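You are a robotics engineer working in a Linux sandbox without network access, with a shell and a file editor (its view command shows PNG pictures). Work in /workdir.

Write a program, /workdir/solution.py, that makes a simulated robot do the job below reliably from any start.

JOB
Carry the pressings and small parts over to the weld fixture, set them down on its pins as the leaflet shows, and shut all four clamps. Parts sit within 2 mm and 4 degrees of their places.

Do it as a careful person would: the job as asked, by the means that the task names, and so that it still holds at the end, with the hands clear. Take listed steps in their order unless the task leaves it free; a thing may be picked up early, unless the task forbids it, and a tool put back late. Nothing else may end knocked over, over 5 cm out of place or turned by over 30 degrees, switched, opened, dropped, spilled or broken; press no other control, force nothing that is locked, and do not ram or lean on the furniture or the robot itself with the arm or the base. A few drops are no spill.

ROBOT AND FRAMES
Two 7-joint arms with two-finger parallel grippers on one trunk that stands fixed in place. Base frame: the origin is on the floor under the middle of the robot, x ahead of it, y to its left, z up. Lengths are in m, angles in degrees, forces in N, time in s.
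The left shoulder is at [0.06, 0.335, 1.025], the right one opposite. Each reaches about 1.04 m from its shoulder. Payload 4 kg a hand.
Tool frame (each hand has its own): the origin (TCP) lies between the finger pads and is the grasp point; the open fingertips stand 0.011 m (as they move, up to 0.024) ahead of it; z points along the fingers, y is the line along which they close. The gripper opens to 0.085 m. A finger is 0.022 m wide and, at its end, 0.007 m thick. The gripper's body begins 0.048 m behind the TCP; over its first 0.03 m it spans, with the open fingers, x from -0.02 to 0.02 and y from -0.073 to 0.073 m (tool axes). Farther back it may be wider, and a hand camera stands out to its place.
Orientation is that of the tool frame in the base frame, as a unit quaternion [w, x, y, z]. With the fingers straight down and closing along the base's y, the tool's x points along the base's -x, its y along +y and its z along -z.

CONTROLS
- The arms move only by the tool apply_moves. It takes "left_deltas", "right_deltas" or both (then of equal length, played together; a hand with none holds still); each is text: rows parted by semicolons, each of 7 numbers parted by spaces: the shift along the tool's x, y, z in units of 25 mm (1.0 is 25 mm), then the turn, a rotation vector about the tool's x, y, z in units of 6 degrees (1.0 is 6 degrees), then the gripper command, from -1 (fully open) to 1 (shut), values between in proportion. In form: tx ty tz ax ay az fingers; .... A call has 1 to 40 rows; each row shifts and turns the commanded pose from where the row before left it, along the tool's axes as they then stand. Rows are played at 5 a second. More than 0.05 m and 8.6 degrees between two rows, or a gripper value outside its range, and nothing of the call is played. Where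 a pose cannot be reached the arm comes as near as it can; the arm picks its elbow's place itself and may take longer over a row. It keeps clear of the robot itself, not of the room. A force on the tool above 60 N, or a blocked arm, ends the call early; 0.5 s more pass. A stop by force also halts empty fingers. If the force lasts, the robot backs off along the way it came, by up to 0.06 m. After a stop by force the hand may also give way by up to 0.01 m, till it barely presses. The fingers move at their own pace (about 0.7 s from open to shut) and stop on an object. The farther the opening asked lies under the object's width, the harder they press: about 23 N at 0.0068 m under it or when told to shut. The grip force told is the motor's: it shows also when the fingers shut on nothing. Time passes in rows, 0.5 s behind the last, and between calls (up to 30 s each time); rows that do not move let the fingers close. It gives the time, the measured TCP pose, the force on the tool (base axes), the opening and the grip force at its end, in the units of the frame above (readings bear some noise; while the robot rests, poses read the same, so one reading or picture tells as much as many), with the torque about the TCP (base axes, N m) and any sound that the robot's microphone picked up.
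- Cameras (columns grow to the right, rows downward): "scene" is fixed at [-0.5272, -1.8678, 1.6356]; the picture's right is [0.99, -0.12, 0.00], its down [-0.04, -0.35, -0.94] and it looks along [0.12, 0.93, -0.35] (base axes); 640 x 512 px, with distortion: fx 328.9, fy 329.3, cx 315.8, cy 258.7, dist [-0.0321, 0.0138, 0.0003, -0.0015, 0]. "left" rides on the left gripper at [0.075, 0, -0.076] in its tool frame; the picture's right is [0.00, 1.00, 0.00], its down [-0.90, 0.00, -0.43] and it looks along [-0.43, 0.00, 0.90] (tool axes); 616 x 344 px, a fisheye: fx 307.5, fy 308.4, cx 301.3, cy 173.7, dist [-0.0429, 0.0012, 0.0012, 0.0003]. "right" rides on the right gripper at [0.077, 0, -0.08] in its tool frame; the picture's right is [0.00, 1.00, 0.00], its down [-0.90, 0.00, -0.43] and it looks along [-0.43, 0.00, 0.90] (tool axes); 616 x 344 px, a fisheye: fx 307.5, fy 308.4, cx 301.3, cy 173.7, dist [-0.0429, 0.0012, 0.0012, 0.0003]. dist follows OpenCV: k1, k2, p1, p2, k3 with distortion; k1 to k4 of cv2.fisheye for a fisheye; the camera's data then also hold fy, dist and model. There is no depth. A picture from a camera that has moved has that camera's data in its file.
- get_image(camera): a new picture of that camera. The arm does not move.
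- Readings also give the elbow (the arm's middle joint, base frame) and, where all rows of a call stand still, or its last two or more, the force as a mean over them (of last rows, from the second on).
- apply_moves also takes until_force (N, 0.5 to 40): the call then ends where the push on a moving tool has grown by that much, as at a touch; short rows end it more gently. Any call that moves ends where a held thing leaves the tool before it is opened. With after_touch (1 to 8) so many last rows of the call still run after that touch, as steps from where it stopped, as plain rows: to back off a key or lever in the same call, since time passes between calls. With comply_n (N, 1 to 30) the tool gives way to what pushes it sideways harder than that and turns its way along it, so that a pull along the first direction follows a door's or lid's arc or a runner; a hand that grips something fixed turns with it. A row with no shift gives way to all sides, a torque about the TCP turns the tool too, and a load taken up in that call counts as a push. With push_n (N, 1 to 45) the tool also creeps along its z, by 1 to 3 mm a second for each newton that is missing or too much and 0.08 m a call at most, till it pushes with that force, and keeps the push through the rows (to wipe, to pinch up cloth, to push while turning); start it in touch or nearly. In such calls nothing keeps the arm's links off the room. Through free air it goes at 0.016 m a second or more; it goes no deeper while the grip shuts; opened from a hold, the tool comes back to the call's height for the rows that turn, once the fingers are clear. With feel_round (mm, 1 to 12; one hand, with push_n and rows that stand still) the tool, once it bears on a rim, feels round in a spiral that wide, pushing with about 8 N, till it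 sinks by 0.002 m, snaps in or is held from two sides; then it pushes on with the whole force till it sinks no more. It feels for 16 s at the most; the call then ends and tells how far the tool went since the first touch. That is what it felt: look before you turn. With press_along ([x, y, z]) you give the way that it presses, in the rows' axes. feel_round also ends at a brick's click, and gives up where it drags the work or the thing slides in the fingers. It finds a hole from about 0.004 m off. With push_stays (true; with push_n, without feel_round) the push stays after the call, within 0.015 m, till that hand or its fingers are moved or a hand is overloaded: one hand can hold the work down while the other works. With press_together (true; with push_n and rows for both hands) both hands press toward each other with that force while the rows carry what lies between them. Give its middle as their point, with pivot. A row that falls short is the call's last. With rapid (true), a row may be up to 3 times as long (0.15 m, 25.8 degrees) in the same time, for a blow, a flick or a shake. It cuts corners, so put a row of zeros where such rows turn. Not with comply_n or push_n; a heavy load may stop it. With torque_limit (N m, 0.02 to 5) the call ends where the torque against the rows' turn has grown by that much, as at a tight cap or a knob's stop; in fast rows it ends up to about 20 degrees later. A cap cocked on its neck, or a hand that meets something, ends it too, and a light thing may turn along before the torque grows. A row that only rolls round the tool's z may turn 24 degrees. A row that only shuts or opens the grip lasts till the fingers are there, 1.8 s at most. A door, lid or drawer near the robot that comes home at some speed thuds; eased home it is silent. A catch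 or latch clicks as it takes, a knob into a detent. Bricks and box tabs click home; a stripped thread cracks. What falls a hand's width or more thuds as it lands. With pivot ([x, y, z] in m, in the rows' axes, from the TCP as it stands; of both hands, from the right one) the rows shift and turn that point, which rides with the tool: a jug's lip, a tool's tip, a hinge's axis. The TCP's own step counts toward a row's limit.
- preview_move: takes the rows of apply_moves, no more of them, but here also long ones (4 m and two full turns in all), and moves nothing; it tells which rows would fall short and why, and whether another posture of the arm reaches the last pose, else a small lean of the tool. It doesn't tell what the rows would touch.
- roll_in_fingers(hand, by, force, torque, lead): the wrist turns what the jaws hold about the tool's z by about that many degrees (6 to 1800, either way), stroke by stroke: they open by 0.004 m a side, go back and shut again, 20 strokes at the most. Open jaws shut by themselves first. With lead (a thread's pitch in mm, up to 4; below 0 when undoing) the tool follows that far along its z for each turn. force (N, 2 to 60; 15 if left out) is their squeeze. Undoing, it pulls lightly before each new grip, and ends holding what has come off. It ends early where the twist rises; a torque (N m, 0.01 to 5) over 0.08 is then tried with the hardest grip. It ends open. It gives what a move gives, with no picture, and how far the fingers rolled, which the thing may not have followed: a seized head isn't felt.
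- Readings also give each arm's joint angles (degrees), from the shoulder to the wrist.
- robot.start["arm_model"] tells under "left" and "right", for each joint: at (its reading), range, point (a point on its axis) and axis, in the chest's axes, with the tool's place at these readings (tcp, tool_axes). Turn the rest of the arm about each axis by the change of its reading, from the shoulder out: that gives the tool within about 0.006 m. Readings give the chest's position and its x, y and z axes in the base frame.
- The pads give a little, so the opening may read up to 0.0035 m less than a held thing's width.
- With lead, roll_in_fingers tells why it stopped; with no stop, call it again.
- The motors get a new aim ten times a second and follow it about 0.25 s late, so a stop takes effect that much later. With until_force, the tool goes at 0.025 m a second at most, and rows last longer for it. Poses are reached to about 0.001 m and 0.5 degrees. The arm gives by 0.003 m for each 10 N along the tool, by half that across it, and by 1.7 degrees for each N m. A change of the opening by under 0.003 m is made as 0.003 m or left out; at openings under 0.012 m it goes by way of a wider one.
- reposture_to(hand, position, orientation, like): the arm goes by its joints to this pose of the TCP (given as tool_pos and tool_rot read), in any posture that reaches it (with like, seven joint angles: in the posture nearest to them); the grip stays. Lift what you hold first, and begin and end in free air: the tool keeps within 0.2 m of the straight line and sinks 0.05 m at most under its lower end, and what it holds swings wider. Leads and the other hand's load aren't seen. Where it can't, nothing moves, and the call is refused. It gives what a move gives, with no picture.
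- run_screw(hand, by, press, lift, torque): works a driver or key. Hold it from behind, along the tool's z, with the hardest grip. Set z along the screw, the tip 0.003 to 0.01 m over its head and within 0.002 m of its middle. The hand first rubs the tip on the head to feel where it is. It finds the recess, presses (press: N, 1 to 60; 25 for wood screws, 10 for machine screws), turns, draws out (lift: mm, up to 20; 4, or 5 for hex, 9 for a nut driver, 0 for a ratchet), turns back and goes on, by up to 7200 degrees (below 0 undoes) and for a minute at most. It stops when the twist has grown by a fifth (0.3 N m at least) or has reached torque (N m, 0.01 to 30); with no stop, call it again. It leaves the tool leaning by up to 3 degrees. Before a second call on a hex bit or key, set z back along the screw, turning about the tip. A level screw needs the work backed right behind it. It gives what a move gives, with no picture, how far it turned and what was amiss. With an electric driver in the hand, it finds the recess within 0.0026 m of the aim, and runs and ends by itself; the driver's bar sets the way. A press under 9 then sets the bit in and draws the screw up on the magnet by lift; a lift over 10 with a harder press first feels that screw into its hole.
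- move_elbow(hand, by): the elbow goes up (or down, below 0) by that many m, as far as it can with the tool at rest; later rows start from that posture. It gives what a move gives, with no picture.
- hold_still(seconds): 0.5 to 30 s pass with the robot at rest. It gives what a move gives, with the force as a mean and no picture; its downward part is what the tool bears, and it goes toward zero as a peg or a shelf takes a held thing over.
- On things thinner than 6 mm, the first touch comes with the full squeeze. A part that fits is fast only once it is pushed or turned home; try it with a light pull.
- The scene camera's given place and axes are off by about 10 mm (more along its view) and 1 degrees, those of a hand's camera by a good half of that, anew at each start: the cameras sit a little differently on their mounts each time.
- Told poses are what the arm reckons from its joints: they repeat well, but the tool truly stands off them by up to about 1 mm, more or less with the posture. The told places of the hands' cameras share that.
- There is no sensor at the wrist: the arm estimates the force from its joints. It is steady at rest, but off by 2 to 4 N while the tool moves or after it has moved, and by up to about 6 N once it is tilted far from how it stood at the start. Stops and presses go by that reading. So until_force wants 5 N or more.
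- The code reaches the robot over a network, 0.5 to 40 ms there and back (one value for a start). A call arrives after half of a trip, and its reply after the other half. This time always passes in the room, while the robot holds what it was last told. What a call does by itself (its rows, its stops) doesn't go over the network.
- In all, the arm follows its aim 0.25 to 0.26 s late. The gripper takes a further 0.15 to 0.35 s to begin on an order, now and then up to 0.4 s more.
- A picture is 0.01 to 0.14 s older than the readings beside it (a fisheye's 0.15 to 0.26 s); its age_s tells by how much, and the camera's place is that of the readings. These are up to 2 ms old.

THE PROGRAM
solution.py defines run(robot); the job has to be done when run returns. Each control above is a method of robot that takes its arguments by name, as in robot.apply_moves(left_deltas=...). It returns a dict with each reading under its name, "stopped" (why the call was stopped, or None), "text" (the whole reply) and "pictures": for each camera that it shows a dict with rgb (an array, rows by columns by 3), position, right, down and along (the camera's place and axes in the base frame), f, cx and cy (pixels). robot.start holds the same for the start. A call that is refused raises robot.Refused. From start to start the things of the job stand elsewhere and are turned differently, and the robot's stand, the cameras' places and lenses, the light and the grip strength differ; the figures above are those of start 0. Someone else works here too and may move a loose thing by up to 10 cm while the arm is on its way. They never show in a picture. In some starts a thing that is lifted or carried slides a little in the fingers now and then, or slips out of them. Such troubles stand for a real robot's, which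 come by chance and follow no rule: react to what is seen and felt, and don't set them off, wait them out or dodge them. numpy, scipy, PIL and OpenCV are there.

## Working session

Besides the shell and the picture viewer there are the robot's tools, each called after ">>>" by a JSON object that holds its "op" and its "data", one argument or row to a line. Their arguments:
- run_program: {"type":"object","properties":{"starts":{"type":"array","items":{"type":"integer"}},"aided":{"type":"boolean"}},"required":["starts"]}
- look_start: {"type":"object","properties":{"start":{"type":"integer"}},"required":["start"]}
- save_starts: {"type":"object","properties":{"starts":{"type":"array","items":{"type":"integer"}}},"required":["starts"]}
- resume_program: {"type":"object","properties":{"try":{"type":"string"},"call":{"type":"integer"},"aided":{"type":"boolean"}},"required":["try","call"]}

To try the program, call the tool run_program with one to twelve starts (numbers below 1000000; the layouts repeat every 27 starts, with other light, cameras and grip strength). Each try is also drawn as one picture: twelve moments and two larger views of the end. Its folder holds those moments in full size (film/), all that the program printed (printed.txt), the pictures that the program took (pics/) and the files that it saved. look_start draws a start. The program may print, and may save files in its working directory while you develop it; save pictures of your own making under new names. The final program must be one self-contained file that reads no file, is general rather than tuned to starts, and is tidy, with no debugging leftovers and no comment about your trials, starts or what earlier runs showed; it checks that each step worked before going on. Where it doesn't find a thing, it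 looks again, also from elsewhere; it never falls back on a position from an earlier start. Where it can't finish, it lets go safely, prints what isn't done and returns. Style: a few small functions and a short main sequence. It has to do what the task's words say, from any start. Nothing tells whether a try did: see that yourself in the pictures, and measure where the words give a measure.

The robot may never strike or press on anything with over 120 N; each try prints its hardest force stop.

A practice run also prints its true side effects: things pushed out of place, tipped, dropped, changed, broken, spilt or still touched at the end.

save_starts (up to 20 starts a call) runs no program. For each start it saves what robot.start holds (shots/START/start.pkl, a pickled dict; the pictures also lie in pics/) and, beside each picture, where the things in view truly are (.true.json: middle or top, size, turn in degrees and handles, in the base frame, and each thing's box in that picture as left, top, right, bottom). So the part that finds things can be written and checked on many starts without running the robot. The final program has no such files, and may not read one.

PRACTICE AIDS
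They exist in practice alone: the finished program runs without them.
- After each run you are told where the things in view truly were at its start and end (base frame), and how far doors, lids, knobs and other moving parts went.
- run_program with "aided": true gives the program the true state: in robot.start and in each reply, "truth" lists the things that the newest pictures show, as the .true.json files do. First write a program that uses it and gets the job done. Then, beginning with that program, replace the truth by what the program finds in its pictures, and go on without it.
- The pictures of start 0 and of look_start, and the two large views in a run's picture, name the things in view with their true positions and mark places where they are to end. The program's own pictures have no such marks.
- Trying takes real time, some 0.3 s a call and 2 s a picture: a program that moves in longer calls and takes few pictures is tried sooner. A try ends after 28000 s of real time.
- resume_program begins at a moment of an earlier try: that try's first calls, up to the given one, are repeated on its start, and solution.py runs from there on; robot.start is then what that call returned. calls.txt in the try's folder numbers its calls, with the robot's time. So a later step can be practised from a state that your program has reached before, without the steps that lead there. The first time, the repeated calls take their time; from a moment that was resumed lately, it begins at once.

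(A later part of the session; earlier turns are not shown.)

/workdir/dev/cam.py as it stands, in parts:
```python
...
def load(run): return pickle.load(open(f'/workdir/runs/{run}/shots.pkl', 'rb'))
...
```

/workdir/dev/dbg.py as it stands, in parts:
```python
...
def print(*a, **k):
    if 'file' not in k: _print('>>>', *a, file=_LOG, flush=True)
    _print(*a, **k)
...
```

View /workdir/runs/035_start308/film.png

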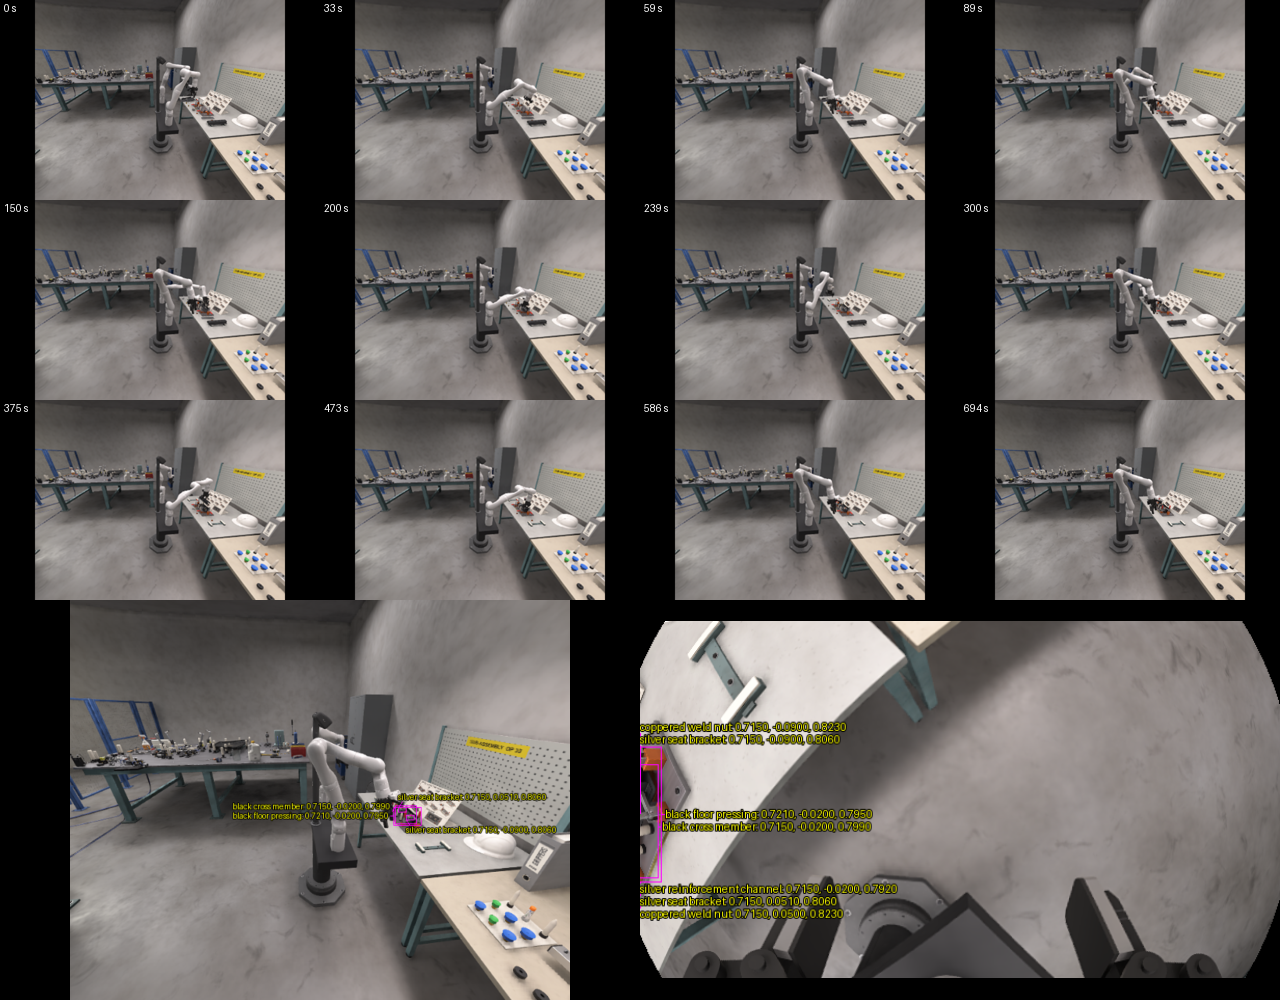

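```bash
cd /workdir && cmp solution.py runs/035_start308/solution.py && echo same; ls runs/035_start308/pics | grep -c png; cat dev/pics.py; for d in runs/035_start*; do echo $d $(ls $d/pics/*.png | wc -l); done; ls runs/035_start308/pics | grep png | tail -50 | tr '\n' ' '; cat $(ls runs/035_start308/pics/*.json | tail -1) | head -c 700
```

```text
same
85
import sys,glob,os,cv2,numpy as np
run,a,b=sys.argv[1],int(sys.argv[2]),int(sys.argv[3]); step=int(sys.argv[4]) if len(sys.argv)>4 else 1
fs=[f for f in sorted(glob.glob(f'/workdir/runs/{run}/pics/*.png')) if a<=int(os.path.basename(f).split('_')[0])<=b and 'scene' not in f][::step]
print([os.path.basename(f) for f in fs])
ims=[]
for f in fs[:20]:
    im=cv2.imread(f)[:, 100:516].copy(); cv2.putText(im,os.path.basename(f)[:-4],(5,20),0,.6,(0,255,0),2); ims.append(cv2.resize(im,None,fx=.92,fy=.92,interpolation=cv2.INTER_AREA))
while len(ims)%4: ims.append(ims[0]*0)
cv2.imwrite('/tmp/m.png',np.vstack([np.hstack(ims[i:i+4]) for i in range(0,len(ims),4)]))
runs/035_start300 80
runs/035_start302 86
runs/035_start305 83
runs/035_start308 85
runs/035_start310 77
runs/035_start313 81
runs/035_start316 83
runs/035_start319 82
runs/035_start322 77
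runs/035_start324 76
141_right.png 146_right.png 151_right.png 154_right.png 167_left.png 170_left.png 175_left.png 180_left.png 186_left.png 190_left.png 194_left.png 200_left.png 203_left.png 209_left.png 218_right.png 221_right.png 225_right.png 230_right.png 233_right.png 236_right.png 241_right.png 249_left.png 252_left.png 259_left.png 262_left.png 267_left.png 275_right.png 278_right.png 284_right.png 287_right.png 290_right.png 296_right.png 300_right.png 303_right.png 310_right.png 313_right.png 318_right.png 322_right.png 325_right.png 332_right.png 335_right.png 340_right.png 348_left.png 357_left.png 364_right.png 373_right.png 380_left.png 389_left.png 396_right.png 405_right.png {"position": [0.7129, -0.0941, 1.0097], "right": [0.9999, 0.0023, 0.0162], "down": [-0.0076, -0.8113, 0.5846], "along": [0.0146, -0.5847, -0.8111], "f": 307.5, "cx": 301.3, "cy": 173.7, "fy": 308.4, "dist": [-0.0429, 0.0012, 0.0012, 0.0003], "model": "fisheye", "age_s": 0.188}
```

```bash
cd /workdir && python3 - <<'E'
import glob,json,cv2,numpy as np,os
C={302:(.715,-.02),305:(.715,.08),308:(.715,-.02),310:(.715,-.02),316:(.715,-.02),319:(.456,-.555),322:(.715,-.02),324:(.715,-.07)}
rows=[]
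for s,c in C.items():
    fs=[f for f in sorted(glob.glob(f'runs/035_start{s}/pics/*.png')) if 'scene' not in f]
    ims=[]
    for f in fs[-38:-20]:
        j=json.load(open(f[:-4]+'.json')); d=np.r_[c,.8]-j['position']
        if np.linalg.norm(d[:2])<.2 and d@j['along']/np.linalg.norm(d)>.75:
            im=cv2.imread(f)[:, 110:510].copy(); cv2.putText(im,f'{s} '+os.path.basename(f)[:-4],(5,22),0,.7,(0,255,0),2)
            ims.append(cv2.resize(im,None,fx=.62,fy=.62,interpolation=cv2.INTER_AREA))
    print(s,len(ims))
    ims=(ims+[ims[0]*0]*7)[:7]
    rows.append(np.hstack(ims))
cv2.imwrite('/tmp/m.png',np.vstack(rows))
E
```

```text
302 11
305 8
308 12
310 12
316 10
319 7
322 11
324 10
```

View /tmp/m.png

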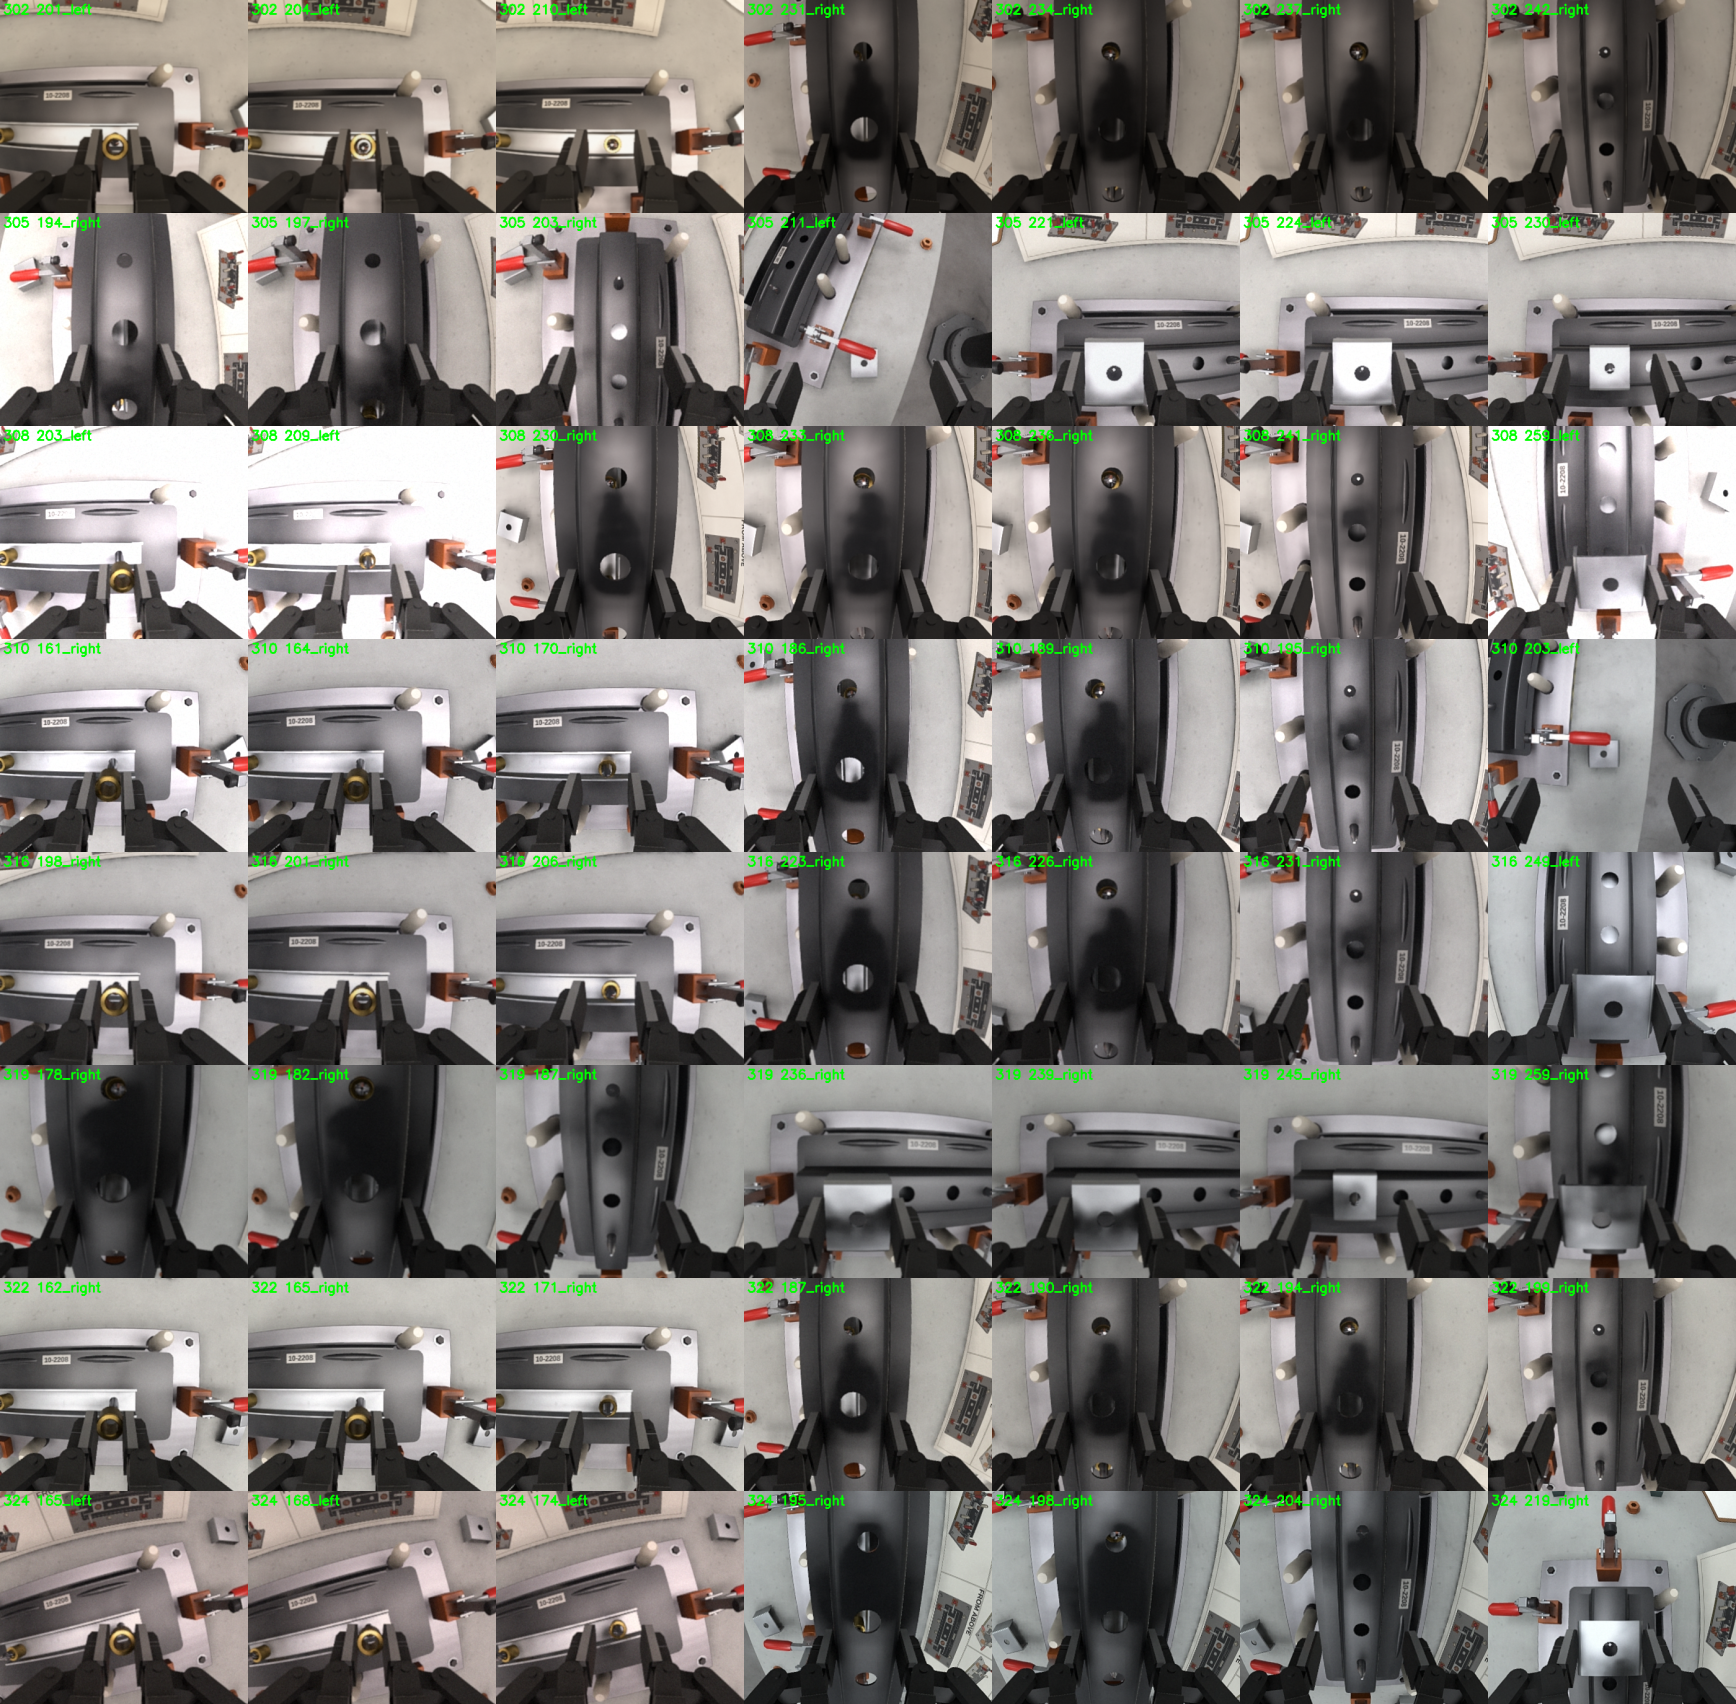

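```bash
cd /workdir && python3 - <<'E'
import glob,cv2,numpy as np,os
ims=[]
for s,(a,b) in {305:(135,190),319:(120,176)}.items():
    fs=[f for f in sorted(glob.glob(f'runs/035_start{s}/pics/*.png')) if 'scene' not in f and a<=int(os.path.basename(f).split('_')[0])<=b][-10:]
    for f in fs:
        im=cv2.imread(f).copy(); cv2.putText(im,f'{s} '+os.path.basename(f)[:-4],(45,22),0,.7,(0,255,0),2)
        ims.append(cv2.resize(im,None,fx=.6,fy=.6,interpolation=cv2.INTER_AREA))
while len(ims)%5: ims.append(ims[0]*0)
cv2.imwrite('/tmp/m.png',np.vstack([np.hstack(ims[i:i+5]) for i in range(0,len(ims),5)]))
E
```

```text
(no output)
```

View /tmp/m.png

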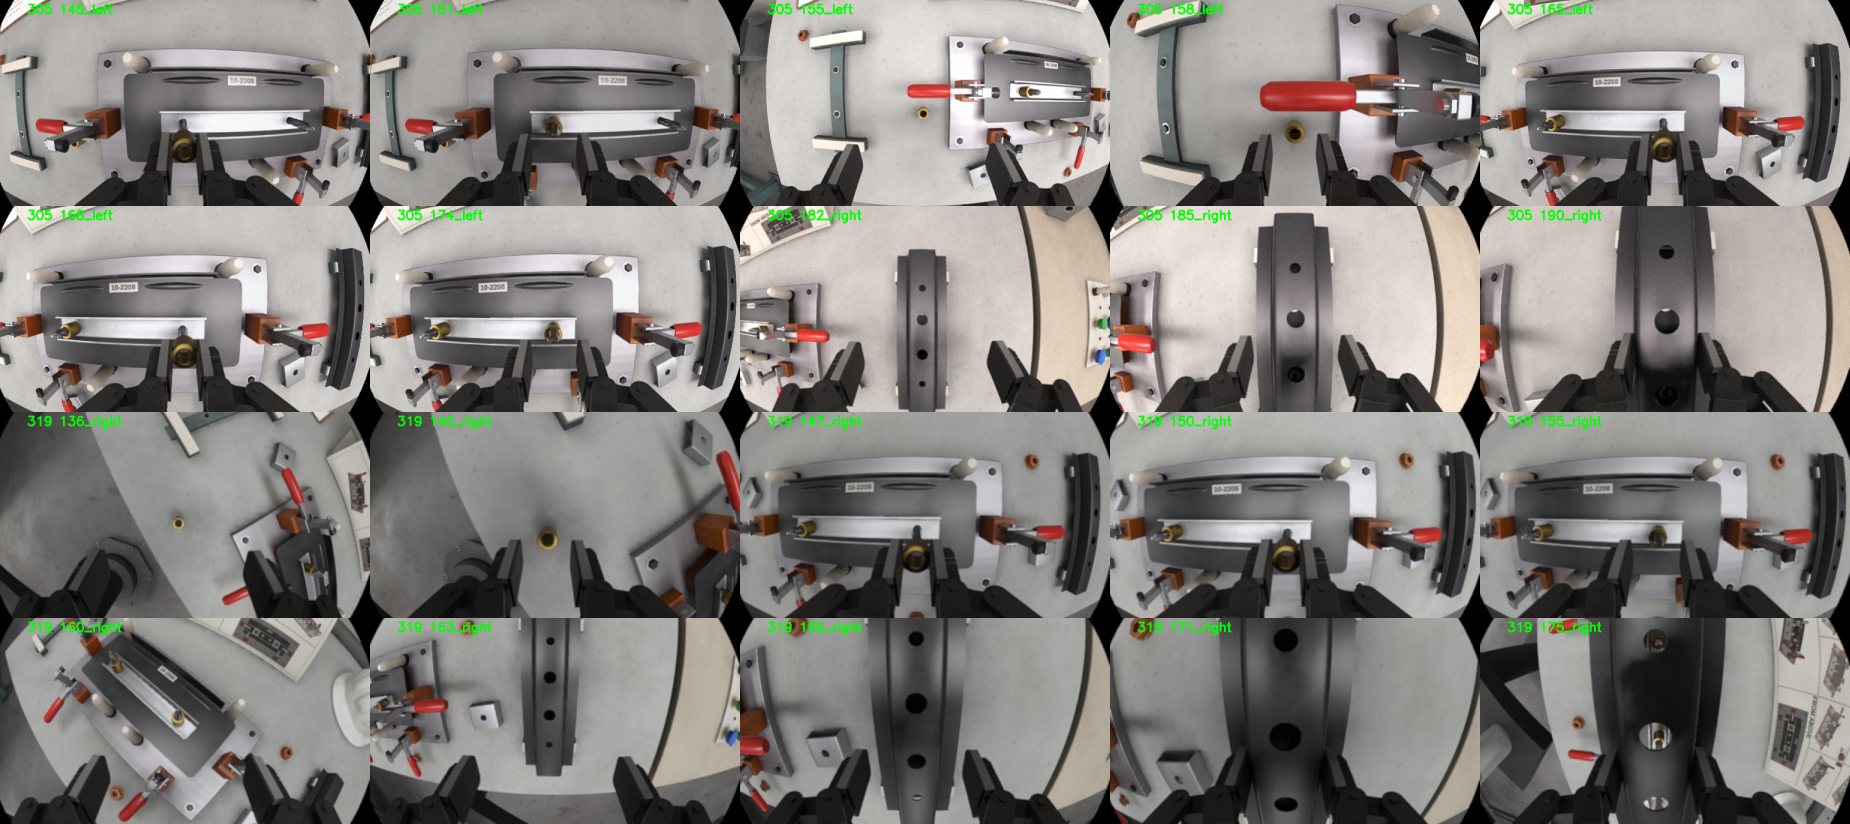

